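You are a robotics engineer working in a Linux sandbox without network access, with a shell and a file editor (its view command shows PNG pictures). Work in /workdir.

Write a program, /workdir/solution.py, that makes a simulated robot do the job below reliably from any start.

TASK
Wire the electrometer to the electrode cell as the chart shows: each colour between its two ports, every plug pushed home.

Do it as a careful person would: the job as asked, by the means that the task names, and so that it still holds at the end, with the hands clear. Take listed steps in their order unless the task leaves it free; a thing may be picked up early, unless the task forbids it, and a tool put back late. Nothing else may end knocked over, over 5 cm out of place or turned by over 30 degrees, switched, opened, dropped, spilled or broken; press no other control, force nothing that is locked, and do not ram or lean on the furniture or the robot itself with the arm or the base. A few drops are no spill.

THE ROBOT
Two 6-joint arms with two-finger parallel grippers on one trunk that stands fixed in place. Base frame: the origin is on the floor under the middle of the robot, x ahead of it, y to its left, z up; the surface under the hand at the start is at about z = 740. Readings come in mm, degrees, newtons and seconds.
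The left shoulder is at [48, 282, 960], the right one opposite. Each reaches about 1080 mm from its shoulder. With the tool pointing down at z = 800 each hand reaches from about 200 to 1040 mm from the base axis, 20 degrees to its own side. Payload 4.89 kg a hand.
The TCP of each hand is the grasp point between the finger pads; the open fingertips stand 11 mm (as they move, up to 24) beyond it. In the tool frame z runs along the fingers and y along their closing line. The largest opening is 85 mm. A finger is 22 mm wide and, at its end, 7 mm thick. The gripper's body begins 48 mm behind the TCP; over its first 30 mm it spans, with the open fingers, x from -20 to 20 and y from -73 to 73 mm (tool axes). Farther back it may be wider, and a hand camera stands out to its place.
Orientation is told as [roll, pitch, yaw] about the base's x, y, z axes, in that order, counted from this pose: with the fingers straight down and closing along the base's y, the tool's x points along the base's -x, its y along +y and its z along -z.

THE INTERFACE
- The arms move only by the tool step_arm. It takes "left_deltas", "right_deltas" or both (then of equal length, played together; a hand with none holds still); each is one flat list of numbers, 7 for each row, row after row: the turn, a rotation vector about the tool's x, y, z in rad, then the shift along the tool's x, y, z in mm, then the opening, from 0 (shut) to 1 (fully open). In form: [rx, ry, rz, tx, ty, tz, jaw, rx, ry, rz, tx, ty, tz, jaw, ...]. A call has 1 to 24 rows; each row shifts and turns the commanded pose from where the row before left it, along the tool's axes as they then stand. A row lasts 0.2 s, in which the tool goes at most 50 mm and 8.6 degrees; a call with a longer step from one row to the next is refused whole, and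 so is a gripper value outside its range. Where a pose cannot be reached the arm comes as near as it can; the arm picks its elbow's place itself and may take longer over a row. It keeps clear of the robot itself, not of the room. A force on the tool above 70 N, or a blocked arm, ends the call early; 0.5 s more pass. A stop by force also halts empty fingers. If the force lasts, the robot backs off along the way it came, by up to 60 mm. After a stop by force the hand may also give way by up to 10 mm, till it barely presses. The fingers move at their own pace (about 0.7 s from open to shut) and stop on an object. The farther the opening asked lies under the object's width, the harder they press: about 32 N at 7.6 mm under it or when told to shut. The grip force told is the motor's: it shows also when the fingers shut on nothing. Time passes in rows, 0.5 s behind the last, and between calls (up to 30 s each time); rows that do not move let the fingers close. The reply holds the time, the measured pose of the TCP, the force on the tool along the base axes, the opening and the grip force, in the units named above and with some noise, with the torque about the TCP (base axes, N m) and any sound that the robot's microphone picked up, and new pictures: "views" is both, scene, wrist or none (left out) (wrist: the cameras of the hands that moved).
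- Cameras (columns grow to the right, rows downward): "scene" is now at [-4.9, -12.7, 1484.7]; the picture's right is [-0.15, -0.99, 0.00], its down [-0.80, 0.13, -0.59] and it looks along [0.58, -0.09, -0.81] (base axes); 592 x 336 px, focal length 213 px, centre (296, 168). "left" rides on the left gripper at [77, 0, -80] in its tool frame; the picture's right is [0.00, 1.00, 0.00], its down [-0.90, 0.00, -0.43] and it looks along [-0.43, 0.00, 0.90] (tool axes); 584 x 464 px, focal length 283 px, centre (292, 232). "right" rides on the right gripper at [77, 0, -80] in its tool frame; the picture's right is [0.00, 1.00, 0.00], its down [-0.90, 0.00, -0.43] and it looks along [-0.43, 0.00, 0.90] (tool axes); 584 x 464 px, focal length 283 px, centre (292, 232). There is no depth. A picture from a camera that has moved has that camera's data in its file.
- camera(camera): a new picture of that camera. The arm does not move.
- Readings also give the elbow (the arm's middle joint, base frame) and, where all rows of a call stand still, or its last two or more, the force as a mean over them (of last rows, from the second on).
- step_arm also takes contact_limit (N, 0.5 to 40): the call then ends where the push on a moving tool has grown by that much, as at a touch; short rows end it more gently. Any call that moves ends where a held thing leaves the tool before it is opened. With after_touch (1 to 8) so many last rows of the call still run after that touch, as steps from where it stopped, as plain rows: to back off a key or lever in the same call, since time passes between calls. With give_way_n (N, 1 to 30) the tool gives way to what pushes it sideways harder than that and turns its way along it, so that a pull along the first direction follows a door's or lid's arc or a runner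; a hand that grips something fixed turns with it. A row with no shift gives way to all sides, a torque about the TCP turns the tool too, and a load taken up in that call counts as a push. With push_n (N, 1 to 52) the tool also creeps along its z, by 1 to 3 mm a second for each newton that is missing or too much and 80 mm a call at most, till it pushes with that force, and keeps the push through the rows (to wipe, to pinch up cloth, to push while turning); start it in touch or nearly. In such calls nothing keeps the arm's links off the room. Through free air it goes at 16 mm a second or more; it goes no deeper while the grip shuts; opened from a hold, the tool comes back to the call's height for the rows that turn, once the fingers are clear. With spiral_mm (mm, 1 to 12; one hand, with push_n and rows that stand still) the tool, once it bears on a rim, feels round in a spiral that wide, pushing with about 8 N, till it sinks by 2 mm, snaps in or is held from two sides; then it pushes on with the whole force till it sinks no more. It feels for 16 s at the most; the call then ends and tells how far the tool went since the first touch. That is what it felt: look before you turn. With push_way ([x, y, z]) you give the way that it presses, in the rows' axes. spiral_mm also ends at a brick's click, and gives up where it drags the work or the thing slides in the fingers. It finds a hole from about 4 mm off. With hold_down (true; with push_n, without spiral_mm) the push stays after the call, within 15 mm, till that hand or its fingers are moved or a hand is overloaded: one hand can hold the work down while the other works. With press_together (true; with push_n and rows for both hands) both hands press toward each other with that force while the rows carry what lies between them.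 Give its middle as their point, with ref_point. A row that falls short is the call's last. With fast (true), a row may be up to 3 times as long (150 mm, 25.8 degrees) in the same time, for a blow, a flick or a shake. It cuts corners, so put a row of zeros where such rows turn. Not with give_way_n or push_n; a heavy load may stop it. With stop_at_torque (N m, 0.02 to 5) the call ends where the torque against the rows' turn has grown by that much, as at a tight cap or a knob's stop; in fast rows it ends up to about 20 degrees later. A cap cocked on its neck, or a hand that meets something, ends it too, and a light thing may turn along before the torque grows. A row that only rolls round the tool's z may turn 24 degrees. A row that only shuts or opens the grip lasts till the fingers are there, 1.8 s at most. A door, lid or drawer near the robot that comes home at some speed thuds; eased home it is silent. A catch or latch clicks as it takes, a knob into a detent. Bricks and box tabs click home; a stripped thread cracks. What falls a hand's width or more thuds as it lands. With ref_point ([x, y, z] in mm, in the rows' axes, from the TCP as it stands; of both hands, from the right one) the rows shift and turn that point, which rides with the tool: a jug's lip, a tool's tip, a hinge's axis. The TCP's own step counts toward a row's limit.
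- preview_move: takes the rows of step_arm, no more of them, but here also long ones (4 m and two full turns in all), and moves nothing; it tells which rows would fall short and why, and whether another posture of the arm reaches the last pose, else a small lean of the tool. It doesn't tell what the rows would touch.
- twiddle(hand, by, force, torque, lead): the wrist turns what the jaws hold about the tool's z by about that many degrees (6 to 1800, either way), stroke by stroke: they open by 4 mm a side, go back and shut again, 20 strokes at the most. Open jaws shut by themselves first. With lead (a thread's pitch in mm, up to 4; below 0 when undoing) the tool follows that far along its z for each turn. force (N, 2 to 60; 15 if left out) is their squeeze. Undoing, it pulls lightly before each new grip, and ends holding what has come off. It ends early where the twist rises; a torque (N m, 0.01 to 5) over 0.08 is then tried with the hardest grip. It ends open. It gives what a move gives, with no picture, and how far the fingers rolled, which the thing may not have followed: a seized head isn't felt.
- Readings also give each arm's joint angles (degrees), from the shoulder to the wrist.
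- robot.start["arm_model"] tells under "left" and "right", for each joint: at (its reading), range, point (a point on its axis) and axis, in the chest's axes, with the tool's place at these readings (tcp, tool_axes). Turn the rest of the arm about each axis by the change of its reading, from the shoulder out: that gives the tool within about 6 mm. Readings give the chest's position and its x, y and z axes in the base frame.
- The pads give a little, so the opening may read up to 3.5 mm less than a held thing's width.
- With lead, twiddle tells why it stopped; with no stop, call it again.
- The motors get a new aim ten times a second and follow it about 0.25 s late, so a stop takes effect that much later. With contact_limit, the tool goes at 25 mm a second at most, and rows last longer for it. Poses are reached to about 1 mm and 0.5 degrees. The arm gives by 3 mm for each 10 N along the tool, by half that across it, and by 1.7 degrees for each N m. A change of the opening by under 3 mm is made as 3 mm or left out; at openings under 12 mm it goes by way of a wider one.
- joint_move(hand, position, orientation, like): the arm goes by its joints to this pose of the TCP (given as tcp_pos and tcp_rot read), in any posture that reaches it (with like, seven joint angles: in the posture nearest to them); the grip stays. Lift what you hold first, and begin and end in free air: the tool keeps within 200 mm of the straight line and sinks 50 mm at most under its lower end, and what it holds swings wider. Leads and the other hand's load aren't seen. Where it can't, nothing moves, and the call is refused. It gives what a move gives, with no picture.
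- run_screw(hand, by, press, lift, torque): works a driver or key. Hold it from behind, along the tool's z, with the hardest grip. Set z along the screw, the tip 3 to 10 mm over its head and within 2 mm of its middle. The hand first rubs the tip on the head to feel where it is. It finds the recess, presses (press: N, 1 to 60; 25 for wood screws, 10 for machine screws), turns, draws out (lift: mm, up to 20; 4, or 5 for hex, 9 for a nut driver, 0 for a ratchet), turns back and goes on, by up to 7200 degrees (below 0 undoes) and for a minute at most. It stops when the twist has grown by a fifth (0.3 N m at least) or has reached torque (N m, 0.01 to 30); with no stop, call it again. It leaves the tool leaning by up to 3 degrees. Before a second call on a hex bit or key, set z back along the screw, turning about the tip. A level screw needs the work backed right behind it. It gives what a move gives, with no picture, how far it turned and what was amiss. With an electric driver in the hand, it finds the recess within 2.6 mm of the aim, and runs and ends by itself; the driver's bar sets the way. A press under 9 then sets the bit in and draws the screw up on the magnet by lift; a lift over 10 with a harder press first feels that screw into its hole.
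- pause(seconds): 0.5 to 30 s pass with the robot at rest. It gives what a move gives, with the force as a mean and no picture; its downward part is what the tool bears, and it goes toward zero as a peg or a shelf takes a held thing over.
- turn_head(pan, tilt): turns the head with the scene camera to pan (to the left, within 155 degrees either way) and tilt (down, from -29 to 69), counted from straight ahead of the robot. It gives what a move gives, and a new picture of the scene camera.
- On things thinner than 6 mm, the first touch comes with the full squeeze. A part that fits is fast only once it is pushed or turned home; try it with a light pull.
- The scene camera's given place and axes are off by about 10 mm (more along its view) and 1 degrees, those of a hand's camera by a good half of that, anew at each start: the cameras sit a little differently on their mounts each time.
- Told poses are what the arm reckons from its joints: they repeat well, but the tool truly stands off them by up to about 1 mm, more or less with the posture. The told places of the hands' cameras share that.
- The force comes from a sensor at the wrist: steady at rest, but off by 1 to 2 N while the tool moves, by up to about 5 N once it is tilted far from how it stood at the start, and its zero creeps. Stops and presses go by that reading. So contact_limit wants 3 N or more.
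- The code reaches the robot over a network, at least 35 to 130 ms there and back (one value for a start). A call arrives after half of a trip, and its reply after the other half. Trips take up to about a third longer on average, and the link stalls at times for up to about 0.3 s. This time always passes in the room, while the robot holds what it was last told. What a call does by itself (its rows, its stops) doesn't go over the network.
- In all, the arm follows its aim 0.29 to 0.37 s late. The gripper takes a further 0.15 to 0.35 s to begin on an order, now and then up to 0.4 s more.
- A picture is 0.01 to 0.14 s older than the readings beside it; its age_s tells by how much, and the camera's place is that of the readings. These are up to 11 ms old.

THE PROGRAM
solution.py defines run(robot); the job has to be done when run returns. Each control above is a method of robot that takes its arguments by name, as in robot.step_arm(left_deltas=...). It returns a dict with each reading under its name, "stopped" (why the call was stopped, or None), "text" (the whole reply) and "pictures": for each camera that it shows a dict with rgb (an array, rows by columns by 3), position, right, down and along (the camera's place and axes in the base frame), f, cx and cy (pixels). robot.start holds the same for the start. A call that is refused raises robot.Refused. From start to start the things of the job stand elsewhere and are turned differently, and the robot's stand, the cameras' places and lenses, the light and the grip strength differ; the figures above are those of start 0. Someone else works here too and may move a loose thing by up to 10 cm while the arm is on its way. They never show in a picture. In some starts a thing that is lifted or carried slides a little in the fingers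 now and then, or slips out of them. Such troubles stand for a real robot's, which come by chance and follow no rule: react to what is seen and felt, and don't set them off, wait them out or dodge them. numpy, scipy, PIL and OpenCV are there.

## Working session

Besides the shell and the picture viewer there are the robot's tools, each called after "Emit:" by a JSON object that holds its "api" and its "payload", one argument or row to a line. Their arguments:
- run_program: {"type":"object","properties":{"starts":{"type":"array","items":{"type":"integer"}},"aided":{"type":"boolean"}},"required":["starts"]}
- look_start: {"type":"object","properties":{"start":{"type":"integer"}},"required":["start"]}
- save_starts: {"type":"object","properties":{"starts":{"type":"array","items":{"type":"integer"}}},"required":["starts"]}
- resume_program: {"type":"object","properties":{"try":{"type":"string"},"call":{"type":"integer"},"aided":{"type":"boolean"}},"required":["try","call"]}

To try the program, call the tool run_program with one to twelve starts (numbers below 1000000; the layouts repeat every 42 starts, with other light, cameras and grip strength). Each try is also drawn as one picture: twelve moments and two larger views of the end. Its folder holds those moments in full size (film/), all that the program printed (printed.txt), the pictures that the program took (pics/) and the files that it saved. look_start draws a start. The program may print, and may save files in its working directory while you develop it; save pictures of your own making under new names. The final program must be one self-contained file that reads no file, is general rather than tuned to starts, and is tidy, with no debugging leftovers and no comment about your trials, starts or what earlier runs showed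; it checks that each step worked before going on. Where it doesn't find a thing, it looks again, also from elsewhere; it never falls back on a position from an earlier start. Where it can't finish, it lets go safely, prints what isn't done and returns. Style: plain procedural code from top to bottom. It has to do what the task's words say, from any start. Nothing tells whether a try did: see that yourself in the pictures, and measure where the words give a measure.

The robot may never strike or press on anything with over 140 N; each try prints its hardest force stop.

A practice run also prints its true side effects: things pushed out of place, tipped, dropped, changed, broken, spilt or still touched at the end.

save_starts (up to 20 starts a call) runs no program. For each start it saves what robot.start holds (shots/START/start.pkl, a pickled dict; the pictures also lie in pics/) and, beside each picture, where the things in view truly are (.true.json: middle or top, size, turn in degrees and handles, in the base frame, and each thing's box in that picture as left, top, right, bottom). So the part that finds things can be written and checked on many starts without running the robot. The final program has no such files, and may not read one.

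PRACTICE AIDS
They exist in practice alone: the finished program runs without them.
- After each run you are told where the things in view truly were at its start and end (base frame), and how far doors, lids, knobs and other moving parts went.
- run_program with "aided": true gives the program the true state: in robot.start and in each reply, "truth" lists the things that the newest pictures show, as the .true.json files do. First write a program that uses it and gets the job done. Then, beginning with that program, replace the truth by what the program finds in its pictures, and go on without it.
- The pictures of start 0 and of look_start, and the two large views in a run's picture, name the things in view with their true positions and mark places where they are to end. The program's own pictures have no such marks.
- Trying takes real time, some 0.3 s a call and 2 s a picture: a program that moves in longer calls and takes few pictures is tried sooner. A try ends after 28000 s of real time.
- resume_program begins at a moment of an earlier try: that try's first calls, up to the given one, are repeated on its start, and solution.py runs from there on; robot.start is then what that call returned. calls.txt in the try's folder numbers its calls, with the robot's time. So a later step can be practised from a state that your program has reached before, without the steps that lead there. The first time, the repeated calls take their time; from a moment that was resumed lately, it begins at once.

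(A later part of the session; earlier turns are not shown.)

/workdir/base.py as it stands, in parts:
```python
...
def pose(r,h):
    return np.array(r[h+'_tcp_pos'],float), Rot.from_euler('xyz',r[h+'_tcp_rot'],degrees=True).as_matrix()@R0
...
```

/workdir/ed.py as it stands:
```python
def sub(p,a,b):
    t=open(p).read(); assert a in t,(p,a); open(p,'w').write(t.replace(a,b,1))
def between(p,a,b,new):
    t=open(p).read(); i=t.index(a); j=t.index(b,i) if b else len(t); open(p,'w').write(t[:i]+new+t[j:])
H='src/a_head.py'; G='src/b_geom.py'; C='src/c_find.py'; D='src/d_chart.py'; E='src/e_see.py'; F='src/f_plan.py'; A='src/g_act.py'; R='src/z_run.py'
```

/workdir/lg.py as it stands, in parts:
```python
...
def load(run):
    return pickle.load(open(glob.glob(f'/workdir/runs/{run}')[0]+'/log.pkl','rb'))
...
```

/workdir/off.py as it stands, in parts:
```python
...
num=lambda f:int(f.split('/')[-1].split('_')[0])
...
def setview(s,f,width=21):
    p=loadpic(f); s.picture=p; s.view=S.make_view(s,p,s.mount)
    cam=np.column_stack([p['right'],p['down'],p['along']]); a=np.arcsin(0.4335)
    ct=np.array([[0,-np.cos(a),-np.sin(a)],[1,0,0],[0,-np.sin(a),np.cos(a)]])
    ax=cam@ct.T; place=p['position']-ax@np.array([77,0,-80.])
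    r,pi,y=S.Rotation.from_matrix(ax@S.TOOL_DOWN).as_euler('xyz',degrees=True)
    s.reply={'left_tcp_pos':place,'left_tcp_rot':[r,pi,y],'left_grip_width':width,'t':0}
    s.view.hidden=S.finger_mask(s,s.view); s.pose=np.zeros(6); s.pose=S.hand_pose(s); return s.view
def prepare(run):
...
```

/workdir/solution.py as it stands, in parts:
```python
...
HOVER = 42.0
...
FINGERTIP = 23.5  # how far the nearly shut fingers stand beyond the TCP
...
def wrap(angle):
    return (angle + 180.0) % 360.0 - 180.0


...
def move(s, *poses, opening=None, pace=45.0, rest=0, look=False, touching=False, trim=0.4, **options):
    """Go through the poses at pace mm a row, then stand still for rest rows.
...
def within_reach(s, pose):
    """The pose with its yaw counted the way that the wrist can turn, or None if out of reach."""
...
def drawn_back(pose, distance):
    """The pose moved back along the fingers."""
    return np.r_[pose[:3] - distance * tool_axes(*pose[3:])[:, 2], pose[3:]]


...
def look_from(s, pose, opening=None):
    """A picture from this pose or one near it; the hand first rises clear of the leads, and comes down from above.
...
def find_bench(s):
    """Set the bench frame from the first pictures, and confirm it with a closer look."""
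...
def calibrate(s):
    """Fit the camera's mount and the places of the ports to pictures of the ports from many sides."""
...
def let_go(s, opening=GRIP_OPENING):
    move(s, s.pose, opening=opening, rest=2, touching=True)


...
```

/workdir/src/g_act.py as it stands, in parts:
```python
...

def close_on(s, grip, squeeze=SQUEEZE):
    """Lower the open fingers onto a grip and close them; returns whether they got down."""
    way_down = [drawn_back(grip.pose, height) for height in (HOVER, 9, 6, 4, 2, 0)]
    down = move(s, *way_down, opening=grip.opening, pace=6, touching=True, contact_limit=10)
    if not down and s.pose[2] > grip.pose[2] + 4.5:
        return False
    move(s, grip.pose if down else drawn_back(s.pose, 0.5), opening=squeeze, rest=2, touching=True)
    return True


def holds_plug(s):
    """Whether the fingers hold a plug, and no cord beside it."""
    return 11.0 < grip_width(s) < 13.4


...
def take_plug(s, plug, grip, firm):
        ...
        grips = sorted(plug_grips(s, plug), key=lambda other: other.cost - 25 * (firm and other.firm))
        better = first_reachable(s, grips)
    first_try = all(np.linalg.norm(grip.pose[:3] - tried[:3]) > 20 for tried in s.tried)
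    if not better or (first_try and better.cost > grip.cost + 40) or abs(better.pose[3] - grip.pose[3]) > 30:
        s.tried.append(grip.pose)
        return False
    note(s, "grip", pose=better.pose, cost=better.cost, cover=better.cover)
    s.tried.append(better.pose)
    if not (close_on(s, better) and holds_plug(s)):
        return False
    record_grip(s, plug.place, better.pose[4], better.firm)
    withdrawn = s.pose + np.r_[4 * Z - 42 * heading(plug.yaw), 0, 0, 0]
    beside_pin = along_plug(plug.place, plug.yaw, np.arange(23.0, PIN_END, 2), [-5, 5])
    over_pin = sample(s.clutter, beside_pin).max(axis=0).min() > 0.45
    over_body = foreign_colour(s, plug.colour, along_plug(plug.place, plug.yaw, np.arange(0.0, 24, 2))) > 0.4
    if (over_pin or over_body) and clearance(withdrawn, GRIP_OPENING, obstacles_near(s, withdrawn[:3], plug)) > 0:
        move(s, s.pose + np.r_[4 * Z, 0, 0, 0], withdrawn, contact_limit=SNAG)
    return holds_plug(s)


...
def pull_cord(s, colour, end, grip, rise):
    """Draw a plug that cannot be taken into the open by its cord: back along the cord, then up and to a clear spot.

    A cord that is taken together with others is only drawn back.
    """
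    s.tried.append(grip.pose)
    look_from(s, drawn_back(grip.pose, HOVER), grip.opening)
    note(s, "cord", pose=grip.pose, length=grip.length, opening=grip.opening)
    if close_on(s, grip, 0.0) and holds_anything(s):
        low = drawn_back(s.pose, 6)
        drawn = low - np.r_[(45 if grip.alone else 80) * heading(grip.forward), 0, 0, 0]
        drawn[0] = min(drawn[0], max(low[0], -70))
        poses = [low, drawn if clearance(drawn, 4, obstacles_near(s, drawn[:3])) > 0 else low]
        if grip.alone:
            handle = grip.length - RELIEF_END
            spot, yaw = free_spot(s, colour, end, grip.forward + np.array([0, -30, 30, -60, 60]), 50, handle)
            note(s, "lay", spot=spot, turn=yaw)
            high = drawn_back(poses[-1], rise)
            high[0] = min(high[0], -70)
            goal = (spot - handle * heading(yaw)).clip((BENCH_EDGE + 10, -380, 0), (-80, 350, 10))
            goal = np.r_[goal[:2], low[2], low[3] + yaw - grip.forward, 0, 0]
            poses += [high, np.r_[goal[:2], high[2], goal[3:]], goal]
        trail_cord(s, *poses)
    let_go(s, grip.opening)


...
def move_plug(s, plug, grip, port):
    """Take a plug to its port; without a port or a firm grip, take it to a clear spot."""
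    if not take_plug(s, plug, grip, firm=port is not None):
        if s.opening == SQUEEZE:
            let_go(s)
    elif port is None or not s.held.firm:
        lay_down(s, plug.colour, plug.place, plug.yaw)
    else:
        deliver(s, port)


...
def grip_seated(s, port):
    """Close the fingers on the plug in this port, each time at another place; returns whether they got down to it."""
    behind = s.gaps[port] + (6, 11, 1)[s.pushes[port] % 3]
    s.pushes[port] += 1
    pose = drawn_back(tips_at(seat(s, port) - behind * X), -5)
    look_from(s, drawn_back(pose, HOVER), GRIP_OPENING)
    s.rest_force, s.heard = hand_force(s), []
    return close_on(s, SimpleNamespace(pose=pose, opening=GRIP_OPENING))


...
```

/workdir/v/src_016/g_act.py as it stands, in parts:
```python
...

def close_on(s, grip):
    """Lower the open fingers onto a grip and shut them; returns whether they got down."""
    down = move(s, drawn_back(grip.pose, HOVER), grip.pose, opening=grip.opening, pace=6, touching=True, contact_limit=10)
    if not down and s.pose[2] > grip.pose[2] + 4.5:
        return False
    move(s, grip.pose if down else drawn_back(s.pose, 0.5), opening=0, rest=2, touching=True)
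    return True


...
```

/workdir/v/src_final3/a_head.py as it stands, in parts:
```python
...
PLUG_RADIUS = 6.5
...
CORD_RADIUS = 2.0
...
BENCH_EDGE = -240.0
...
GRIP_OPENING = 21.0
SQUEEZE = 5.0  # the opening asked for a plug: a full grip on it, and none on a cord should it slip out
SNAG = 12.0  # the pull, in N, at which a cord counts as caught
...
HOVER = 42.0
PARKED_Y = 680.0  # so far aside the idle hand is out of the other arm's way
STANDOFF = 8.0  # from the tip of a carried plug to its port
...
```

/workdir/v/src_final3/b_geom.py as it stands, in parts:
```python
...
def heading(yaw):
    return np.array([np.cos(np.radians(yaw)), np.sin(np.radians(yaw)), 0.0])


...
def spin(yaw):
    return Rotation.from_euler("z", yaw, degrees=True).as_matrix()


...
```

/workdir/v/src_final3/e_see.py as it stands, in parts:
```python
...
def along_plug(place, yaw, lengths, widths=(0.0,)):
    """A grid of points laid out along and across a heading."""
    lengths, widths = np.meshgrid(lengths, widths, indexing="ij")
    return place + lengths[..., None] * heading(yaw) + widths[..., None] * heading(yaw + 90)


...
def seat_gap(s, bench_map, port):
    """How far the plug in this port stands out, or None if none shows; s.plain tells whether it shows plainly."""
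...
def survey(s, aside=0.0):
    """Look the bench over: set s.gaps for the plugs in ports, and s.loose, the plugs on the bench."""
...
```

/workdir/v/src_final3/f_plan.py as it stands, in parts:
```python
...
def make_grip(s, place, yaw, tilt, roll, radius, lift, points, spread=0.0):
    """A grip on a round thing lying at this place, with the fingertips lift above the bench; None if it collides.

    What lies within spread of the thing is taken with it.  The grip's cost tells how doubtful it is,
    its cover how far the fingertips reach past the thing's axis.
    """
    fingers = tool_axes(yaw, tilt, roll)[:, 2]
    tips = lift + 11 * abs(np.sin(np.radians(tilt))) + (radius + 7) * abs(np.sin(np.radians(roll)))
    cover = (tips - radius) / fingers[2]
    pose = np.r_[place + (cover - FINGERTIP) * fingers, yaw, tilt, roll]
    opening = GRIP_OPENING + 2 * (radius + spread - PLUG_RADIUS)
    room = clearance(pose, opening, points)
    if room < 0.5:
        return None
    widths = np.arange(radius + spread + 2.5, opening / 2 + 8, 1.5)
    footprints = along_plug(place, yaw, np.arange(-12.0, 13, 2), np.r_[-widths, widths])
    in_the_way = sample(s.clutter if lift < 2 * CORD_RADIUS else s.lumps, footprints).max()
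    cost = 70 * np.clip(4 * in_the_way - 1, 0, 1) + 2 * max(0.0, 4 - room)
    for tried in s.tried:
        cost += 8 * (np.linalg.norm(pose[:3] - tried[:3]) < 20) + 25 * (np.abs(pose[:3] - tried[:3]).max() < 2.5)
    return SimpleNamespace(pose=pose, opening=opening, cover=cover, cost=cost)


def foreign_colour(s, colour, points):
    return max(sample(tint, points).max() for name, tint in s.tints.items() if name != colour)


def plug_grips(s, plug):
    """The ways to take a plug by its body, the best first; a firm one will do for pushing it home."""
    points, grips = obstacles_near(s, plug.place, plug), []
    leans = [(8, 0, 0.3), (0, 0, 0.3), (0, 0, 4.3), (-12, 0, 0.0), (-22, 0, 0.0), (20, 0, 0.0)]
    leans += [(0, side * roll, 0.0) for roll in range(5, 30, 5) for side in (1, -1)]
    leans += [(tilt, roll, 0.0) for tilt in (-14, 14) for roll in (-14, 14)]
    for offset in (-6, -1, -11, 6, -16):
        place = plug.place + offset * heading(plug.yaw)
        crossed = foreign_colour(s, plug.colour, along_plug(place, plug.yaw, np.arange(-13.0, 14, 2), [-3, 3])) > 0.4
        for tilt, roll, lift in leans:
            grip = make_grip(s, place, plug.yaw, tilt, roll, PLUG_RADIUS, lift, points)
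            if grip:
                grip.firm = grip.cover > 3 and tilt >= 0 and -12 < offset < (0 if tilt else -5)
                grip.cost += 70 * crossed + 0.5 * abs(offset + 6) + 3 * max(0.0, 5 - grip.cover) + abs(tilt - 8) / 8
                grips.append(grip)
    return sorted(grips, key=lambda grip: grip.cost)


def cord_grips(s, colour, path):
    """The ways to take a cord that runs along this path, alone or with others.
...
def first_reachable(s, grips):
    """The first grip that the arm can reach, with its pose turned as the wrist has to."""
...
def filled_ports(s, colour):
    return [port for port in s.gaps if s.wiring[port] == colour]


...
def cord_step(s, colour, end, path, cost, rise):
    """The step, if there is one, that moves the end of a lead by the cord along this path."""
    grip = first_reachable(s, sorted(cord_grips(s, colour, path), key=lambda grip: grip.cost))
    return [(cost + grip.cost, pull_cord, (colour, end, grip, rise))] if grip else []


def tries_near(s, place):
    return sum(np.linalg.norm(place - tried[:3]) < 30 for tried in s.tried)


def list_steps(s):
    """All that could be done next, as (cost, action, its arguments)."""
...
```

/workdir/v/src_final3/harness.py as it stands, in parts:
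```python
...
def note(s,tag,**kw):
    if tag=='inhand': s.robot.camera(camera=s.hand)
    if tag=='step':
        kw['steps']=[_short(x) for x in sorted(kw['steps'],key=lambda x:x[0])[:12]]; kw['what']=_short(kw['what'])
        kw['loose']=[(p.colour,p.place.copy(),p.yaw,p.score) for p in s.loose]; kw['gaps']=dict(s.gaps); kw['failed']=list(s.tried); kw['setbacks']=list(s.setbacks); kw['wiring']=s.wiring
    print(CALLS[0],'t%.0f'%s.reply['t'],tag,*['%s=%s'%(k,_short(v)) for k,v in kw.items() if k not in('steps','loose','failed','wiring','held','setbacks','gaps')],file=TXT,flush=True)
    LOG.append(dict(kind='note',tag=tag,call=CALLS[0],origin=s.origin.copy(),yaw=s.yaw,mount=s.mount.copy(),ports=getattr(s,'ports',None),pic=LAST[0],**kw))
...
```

View /workdir/v/b.png

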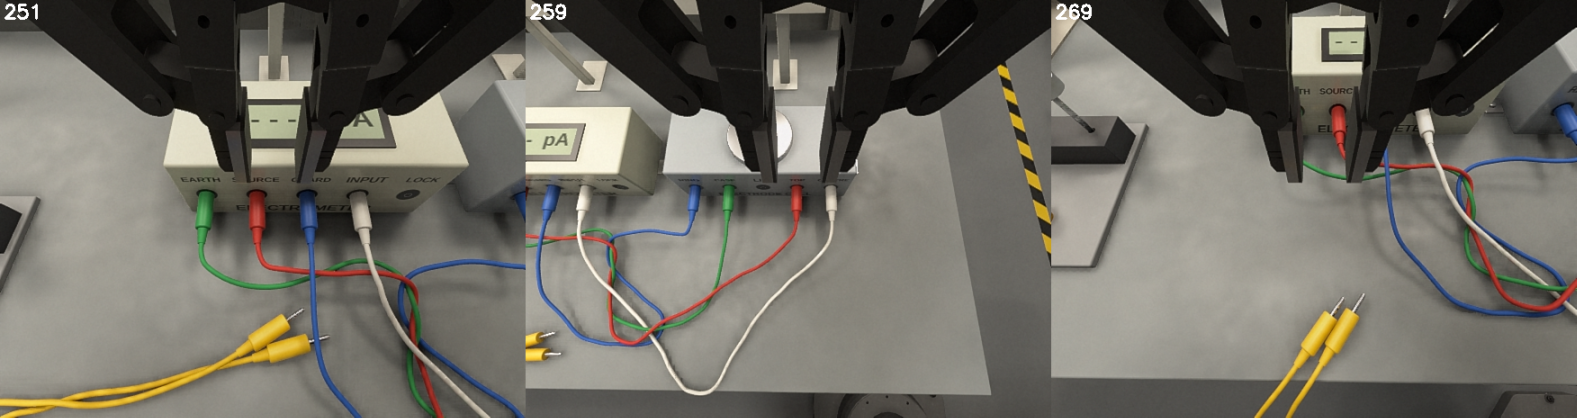

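View /workdir/v/a.png

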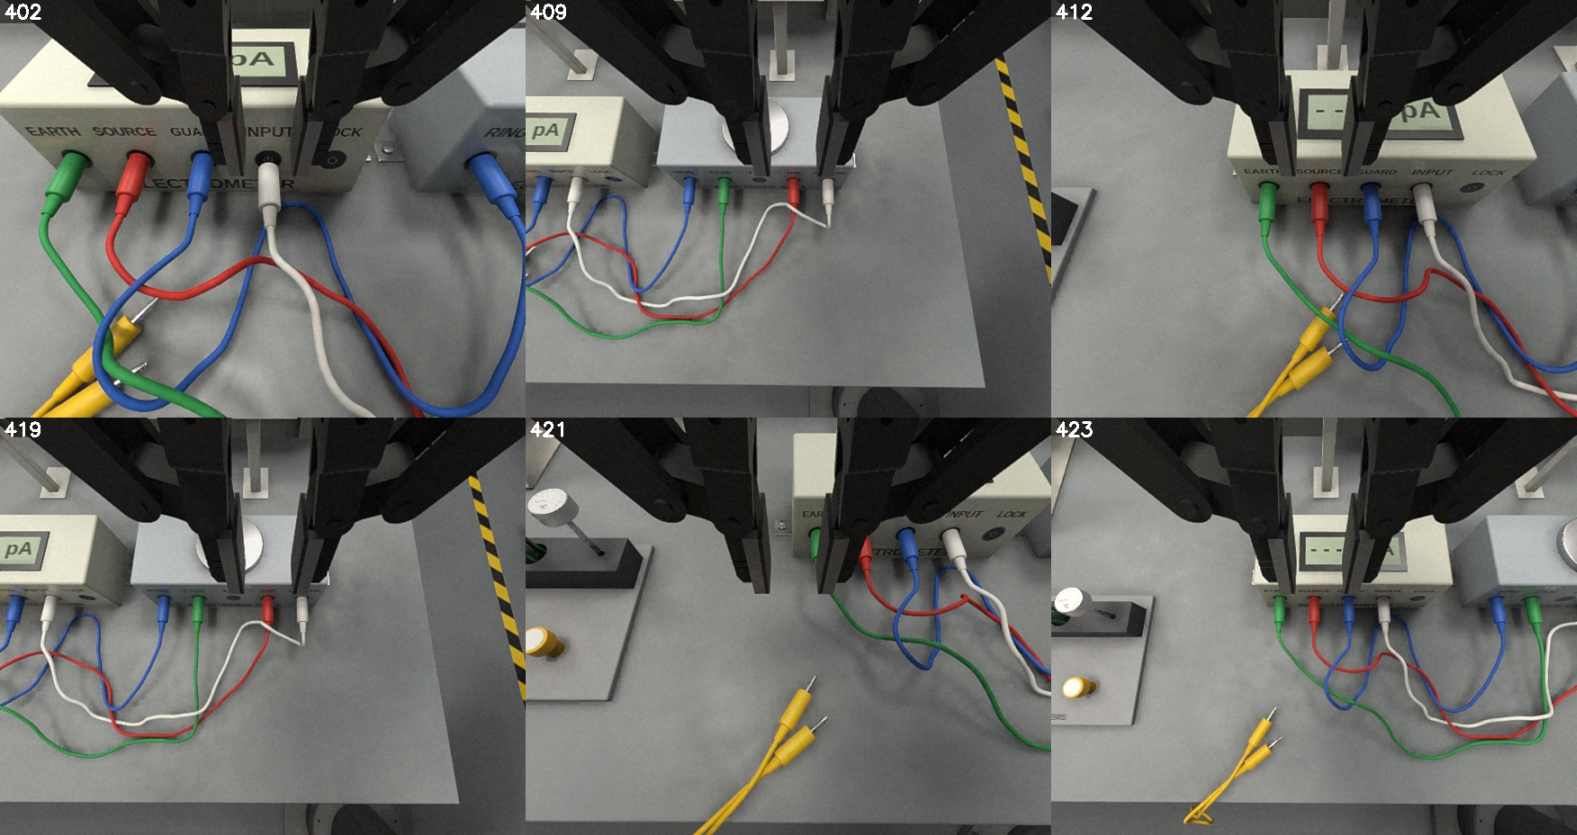

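```bash
cd /workdir && python3 - <<'E'
from ed import *
sub(F,'''    return SimpleNamespace(pose=pose, opening=opening, cover=cover, cost=cost)
''','''    squeeze = SQUEEZE if radius == PLUG_RADIUS else 0.0
    return SimpleNamespace(pose=pose, opening=opening, squeeze=squeeze, cover=cover, cost=cost, firm=False)
''')
sub(F,'''def plug_grips(s, plug):
    """The ways to take a plug by its body, the best first; a firm one will do for pushing it home."""
''','''def pin_grips(s, plug, points):
    """The ways to take a plug by its pin, if it lies so close to another that no finger fits between them."""
    places = [spin(-plug.yaw) @ (other.place - plug.place) for other in s.loose if other is not plug]
    sides = [np.sign(y) for x, y, _ in places if abs(x) < 45 and abs(y) < 28]
    crossed = foreign_colour(s, plug.colour, along_plug(plug.place, plug.yaw, np.arange(-16.0, 46, 2), [-3, 3])) > 0.4
    grips = []
    for offset, lift in product((32, 37), (2.0, 4.3)) if sides else []:
        place = plug.place + offset * heading(plug.yaw) - 2 * np.mean(sides) * heading(plug.yaw + 90)
        grip = make_grip(s, np.r_[place[:2], CORD_RADIUS], plug.yaw, 0, 0, CORD_RADIUS, lift, points)
        if grip:
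            grip.cost += 8 + 70 * crossed + (offset - 32) + lift
            grips.append(grip)
    return grips


def plug_grips(s, plug):
    """The ways to take a plug, the best first; a firm one will do for pushing it home."""
''')
sub(F,'''                grips.append(grip)
    return sorted(grips, key=lambda grip: grip.cost)
''','''                grips.append(grip)
    if all(grip.cost > 40 for grip in grips):
        grips += pin_grips(s, plug, points)
    return sorted(grips, key=lambda grip: grip.cost)
''')
sub(F,'''    """The step, if there is one, that moves the end of a lead by the cord along this path."""
    grip = first_reachable(s, sorted(cord_grips(s, colour, path), key=lambda grip: grip.cost))
''','''    """The step, if there is one, that moves the end of a lead by the cord along this path.

    A lead that no port holds is never drawn toward the front edge so far that it could slide off.
    """
    grips = [grip for grip in cord_grips(s, colour, path) if grip.alone or filled_ports(s, colour)
             or (end - LONG_PULL * heading(grip.forward))[0] > min(end[0] - 10, BENCH_EDGE + 70)]
    grip = first_reachable(s, sorted(grips, key=lambda grip: grip.cost))
''')
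sub(H,'''PARKED_Y =''','''LONG_PULL = 80.0  # how far cords that are taken together are drawn back
PARKED_Y =''')
sub(A,'(45 if grip.alone else 80)','(45 if grip.alone else LONG_PULL)')
sub(A,'def close_on(s, grip, squeeze=SQUEEZE):','def close_on(s, grip):')
sub(A,'opening=squeeze, rest=2','opening=grip.squeeze, rest=2')
sub(A,'close_on(s, grip, 0.0)','close_on(s, grip)')
sub(A,'SimpleNamespace(pose=pose, opening=GRIP_OPENING)','SimpleNamespace(pose=pose, opening=GRIP_OPENING, squeeze=SQUEEZE)')
sub(A,'''    if not (close_on(s, better) and holds_plug(s)):
''','''    holds = holds_plug if better.squeeze else holds_anything
    if not (close_on(s, better) and holds(s)):
''')
sub(A,'''withdrawn, contact_limit=SNAG)
    return holds_plug(s)''','''withdrawn, contact_limit=SNAG)
    return holds(s)''')
sub(A,'if s.opening == SQUEEZE:','if s.opening <= SQUEEZE:')
sub(A,'"""Whether the fingers hold a plug, and no cord beside it."""','"""Whether the fingers hold a plug by its body, and no cord beside it."""')
E
python3 final.py
cat > t39.py <<'E'
from off import *
def offline(run,pairs):
    s,rest=prepare(run); s.plain={}; s.allowed=[2.0]*10; s.pushes=[0]*10
    st=pickle.load(open(glob.glob('shots/*/start.pkl')[0],'rb'))
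    S.within_reach=lambda s,p:np.array(p,float)
    for a in pairs:
        it=iter([f for f in rest if num(f)>=a])
        S.look_from=lambda s,pose,opening=None: setview(s,next(it))
        S.check_port=lambda s,m,p: S.seat_gap(s,m,p)
        S.survey(s)
        if len(sys.argv)>3 and 0: pass
        print(run,a,'gaps',sorted(s.gaps),[(p.colour,p.place[:2].round().tolist(),round(p.yaw),round(p.score,2)) for p in s.loose])
        for c,f,args in sorted(S.list_steps(s),key=lambda x:x[0])[:5]:
            g=[x for x in args if hasattr(x,'pose')]
            print('   %.0f'%c,f.__name__,[(x.pose.round().tolist(),round(x.cost),x.opening,x.squeeze) for x in g],args[-1] if f.__name__=='move_plug' else '')
offline('034_start1020',[219,227,240,248,258,266,270])
offline('034_start1016',[283,303,408,418,422])
E
python3 t39.py
```

```text
unused top: set()
attrs never read: set()
1475 lines; longest 120 ; over 120: 0
034_start1020 219 gaps [0, 1, 2, 5, 6, 8, 9] [('yellow', [-85.0, 124.0], -77, np.float64(0.87)), ('yellow', [-65.0, 133.0], -82, np.float64(0.78)), ('white', [-104.0, -23.0], 75, np.float64(0.93))]
   49 pull_cord [([-79.0, 245.0, 23.0, 278.0, 0.0, 0.0], 10, 12.0, 0.0)] 
   66 pull_cord [([-102.0, 195.0, 23.0, 283.0, 0.0, 0.0], 5, 12.0, 0.0)] 
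   81 move_plug [([-106.0, -32.0, 25.0, 75.0, 8.0, 0.0], 1, 21.0, 5.0)] 3
   114 move_plug [([-58.0, 97.0, 28.0, -82.0, 0.0, 0.0], 90, 12.0, 0.0)] None
   120 lift_lead [] 
034_start1020 227 gaps [0, 1, 2, 5, 6, 8, 9] [('yellow', [-93.0, 157.0], -79, np.float64(0.95)), ('yellow', [-87.0, 193.0], -51, np.float64(0.84)), ('white', [-104.0, -23.0], 75, np.float64(0.92))]
   17 move_plug [([-106.0, -32.0, 25.0, 75.0, 8.0, 0.0], 1, 21.0, 5.0)] 3
   34 move_plug [([-96.0, 157.0, 25.0, -79.0, 0.0, 10.0], 6, 21.0, 5.0)] None
   47 pull_cord [([-114.0, 269.0, 23.0, 279.0, 0.0, 0.0], 7, 12.0, 0.0)] 
   104 move_plug [([-99.0, 203.0, 25.0, -51.0, 0.0, 10.0], 78, 21.0, 5.0)] None
   120 lift_lead [] 
034_start1020 240 gaps [0, 1, 2, 3, 5, 6, 8, 9] [('yellow', [-93.0, 157.0], -79, np.float64(0.95)), ('yellow', [-87.0, 193.0], -51, np.float64(0.82))]
   46 move_plug [([-92.0, 151.0, 28.0, -79.0, 0.0, 0.0], 17, 21.0, 5.0)] None
   47 pull_cord [([-113.0, 269.0, 23.0, 279.0, 0.0, 0.0], 7, 12.0, 0.0)] 
   55 pull_cord [([-115.0, 278.0, 23.0, 276.0, 0.0, 0.0], 11, 12.0, 0.0)] 
   104 move_plug [([-99.0, 203.0, 25.0, -51.0, 0.0, 10.0], 78, 21.0, 5.0)] None
034_start1020 248 gaps [0, 1, 2, 3, 5, 6, 8, 9] [('yellow', [-117.0, 155.0], -82, np.float64(0.79)), ('yellow', [-109.0, 168.0], -52, np.float64(0.72))]
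   78 pull_cord [([-134.0, 216.0, 23.0, 288.0, 0.0, 0.0], 19, 12.0, 0.0)] 
   79 pull_cord [([-133.0, 214.0, 23.0, 288.0, 0.0, 0.0], 21, 12.0, 0.0)] 
   131 move_plug [([-114.0, 118.0, 28.0, -82.0, 0.0, 0.0], 87, 12.0, 0.0)] None
   137 move_plug [([-85.0, 140.0, 28.0, -52.0, 0.0, 0.0], 94, 12.0, 0.0)] None
034_start1020 258 gaps [0, 1, 2, 3, 5, 6, 8, 9] [('yellow', [-201.0, 139.0], -91, np.float64(0.84)), ('yellow', [-188.0, 149.0], -73, np.float64(0.8))]
   30 move_plug [([-204.0, 107.0, 25.0, -91.0, 0.0, 0.0], 10, 12.0, 0.0)] None
   40 move_plug [([-175.0, 114.0, 28.0, -73.0, 0.0, 0.0], 20, 12.0, 0.0)] None
   54 pull_cord [([-225.0, 327.0, 23.0, 272.0, 0.0, 0.0], 19, 12.0, 0.0)] 
034_start1020 266 gaps [0, 1, 2, 3, 5, 6, 8, 9] [('yellow', [-205.0, 180.0], -35, np.float64(0.79)), ('yellow', [-208.0, 196.0], -41, np.float64(0.75))]
   32 move_plug [([-180.0, 160.0, 28.0, -35.0, 0.0, 0.0], 12, 12.0, 0.0)] None
034_start1020 270 gaps [0, 3, 5] [('green', [-4.0, -125.0], 0, np.float64(0.9)), ('blue', [-3.0, 164.0], 1, np.float64(0.91)), ('yellow', [-205.0, 179.0], -36, np.float64(0.8)), ('yellow', [-207.0, 195.0], -41, np.float64(0.75))]
   -4 move_plug [([-17.0, -125.0, 25.0, 0.0, 8.0, 0.0], 3, 21.0, 5.0)] 6
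   7 move_plug [([-17.0, -125.0, 25.0, 0.0, 8.0, 0.0], 3, 21.0, 5.0)] None
   10 fetch_up [] 
   10 fetch_up [] 
   32 move_plug [([-180.0, 159.0, 28.0, -36.0, 0.0, 0.0], 12, 12.0, 0.0)] None
034_start1016 283 gaps [0, 1, 2, 5, 6, 8, 9] [('yellow', [-57.0, 26.0], -41, np.float64(0.94)), ('yellow', [-93.0, 101.0], -112, np.float64(0.74)), ('white', [-192.0, 138.0], 55, np.float64(0.98))]
   29 move_plug [([-197.0, 131.0, 25.0, 55.0, 8.0, 0.0], 1, 21.0, 5.0)] 3
   32 move_plug [([-61.0, 30.0, 28.0, -41.0, 0.0, 0.0], 9, 21.0, 5.0)] None
   80 move_plug [([-87.0, 116.0, 28.0, -112.0, 0.0, 0.0], 31, 21.0, 5.0)] None
   86 pull_cord [([-176.0, 223.0, 23.0, 323.0, 0.0, 0.0], 22, 12.0, 0.0)] 
   96 move_plug [([-63.0, 32.0, 25.0, -41.0, 8.0, 0.0], 71, 21.0, 5.0)] 4
034_start1016 303 gaps [0, 1, 2, 5, 6, 8, 9] [('yellow', [-140.0, 191.0], -58, np.float64(0.78)), ('yellow', [-110.0, 179.0], -38, np.float64(0.69)), ('white', [-164.0, 172.0], 73, np.float64(0.97))]
   16 move_plug [([-167.0, 163.0, 25.0, 73.0, 8.0, 0.0], 1, 21.0, 5.0)] 3
   94 pull_cord [([-167.0, 225.0, 23.0, 312.0, 0.0, 0.0], 35, 22.0, 0.0)] 
   117 pull_cord [([-166.0, 224.0, 23.0, 317.0, 0.0, 0.0], 58, 12.0, 0.0)] 
   120 lift_lead [] 
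   134 move_plug [([-142.0, 209.0, 27.0, -58.0, 0.0, -20.0], 90, 21.0, 5.0)] None
034_start1016 408 gaps [0, 1, 2, 3, 5, 6, 8, 9] [('yellow', [-136.0, 186.0], -59, np.float64(0.79)), ('yellow', [-111.0, 180.0], -35, np.float64(0.73))]
   75 move_plug [([-106.0, 176.0, 28.0, -35.0, 0.0, 0.0], 31, 21.0, 5.0)] None
   91 pull_cord [([-162.0, 220.0, 23.0, 316.0, 0.0, 0.0], 32, 12.0, 0.0)] 
   93 pull_cord [([-160.0, 219.0, 23.0, 315.0, 0.0, 0.0], 34, 22.0, 0.0)] 
   137 move_plug [([-152.0, 195.0, 27.0, -59.0, 0.0, 25.0], 93, 21.0, 5.0)] None
034_start1016 418 gaps [0, 1, 2, 3, 5, 6, 8, 9] [('yellow', [-162.0, 243.0], -32, np.float64(0.87)), ('yellow', [-190.0, 246.0], -55, np.float64(0.82))]
   30 move_plug [([-134.0, 228.0, 26.0, -32.0, 0.0, 0.0], 10, 12.0, 0.0)] None
   43 move_plug [([-170.0, 215.0, 28.0, -55.0, 0.0, 0.0], 23, 12.0, 0.0)] None
   107 pull_cord [([-217.0, 279.0, 23.0, 320.0, 0.0, 0.0], 72, 12.0, 0.0)] 
034_start1016 422 gaps [0, 1, 2, 3, 5, 6] [('yellow', [-161.0, 243.0], -32, np.float64(0.93)), ('yellow', [-189.0, 244.0], -52, np.float64(0.86))]
   35 move_plug [([-129.0, 225.0, 26.0, -32.0, 0.0, 0.0], 15, 12.0, 0.0)] None
   96 pull_cord [([-146.0, -50.0, 23.0, 635.0, 0.0, 0.0], 26, 12.0, 0.0)] 
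   103 pull_cord [([-216.0, 277.0, 23.0, 313.0, 0.0, 0.0], 68, 12.0, 0.0)] 
   114 move_plug [([-206.0, 257.0, 28.0, -52.0, 14.0, 14.0], 94, 21.0, 5.0)] None
   120 lift_lead [] 
```

```bash
cd /workdir && cat build.sh && cat > e6.py <<'E'


def run(robot):
    s = SimpleNamespace(robot=robot, reply=robot.start, hand=None, mount=np.zeros(6), heard=[], wiring={}, gaps={},
                        loose=[], tried=[], setbacks=[0] * 10, pushes=[0] * 10, allowed=[-np.inf] * 10, plain={})
    find_bench(s)
    calibrate(s)
    note(s, "cal")
    s.wiring = dict(enumerate("green red blue white yellow blue green yellow red white".split()))
    survey(s)
    kind = int(abs(robot.start["left_tcp_pos"][0]) * 10) % 6
    colour = ("white", "green")[kind % 2]
    a, b = [p for p in s.loose if p.colour == colour]
    mid, yaw = (a.place + b.place) / 2, a.yaw + wrap(b.yaw - a.yaw) / 2
    print(kind, colour, mid.round(), round(yaw))
    def pinch(back, opening, squeeze, lift, pull):
        pose = within_reach(s, np.r_[(mid - back * heading(yaw))[:2], FINGERTIP + lift, yaw, 0, 0])
        look_from(s, drawn_back(pose, HOVER), opening)
        close_on(s, SimpleNamespace(pose=pose, opening=opening, squeeze=squeeze))
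        if pull:
            move(s, drawn_back(s.pose, 6), drawn_back(s.pose, 6) - np.r_[pull * heading(yaw), 0, 0, 0], contact_limit=10)
        let_go(s, opening)
    if kind < 4:
        pinch(75, 62, 0.0, -0.5, 50)
        mid = mid - 50 * heading(yaw)
    if kind >= 2:
        pinch(0, 62, 18.0, 0.3, 0)
    for _ in range(4):
        survey(s)
        print([(p.place[:2].round().tolist(), round(p.yaw)) for p in s.loose if p.colour == colour], sorted(s.gaps))
        if filled_ports(s, colour):
            break
        steps = [st for st in list_steps(s) if any(getattr(x, "colour", x) == colour for x in st[2] if not isinstance(x, np.ndarray))]
        if not steps:
            print("no steps")
            break
        _, action, arguments = min(steps, key=lambda step: step[0])
        note(s, "step", action=action.__name__, cost=_, what=arguments, steps=steps)
        print(action.__name__, round(_), [(x.opening, x.squeeze, round(x.cost)) for x in arguments if hasattr(x, "pose")], arguments[-1])
        if action is move_plug and arguments[-1] is not None:
            break
        action(s, *arguments)
E
cat src/[a-g]_*.py src/z_run.py e6.py src/harness.py > solution.py; python3 -c "import ast;ast.parse(open('solution.py').read())"
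```

```text
cd /workdir; cat src/[a-g]_*.py src/z_run.py src/harness.py > solution.py; python3 -c "import ast;ast.parse(open('/workdir/solution.py').read())"
```

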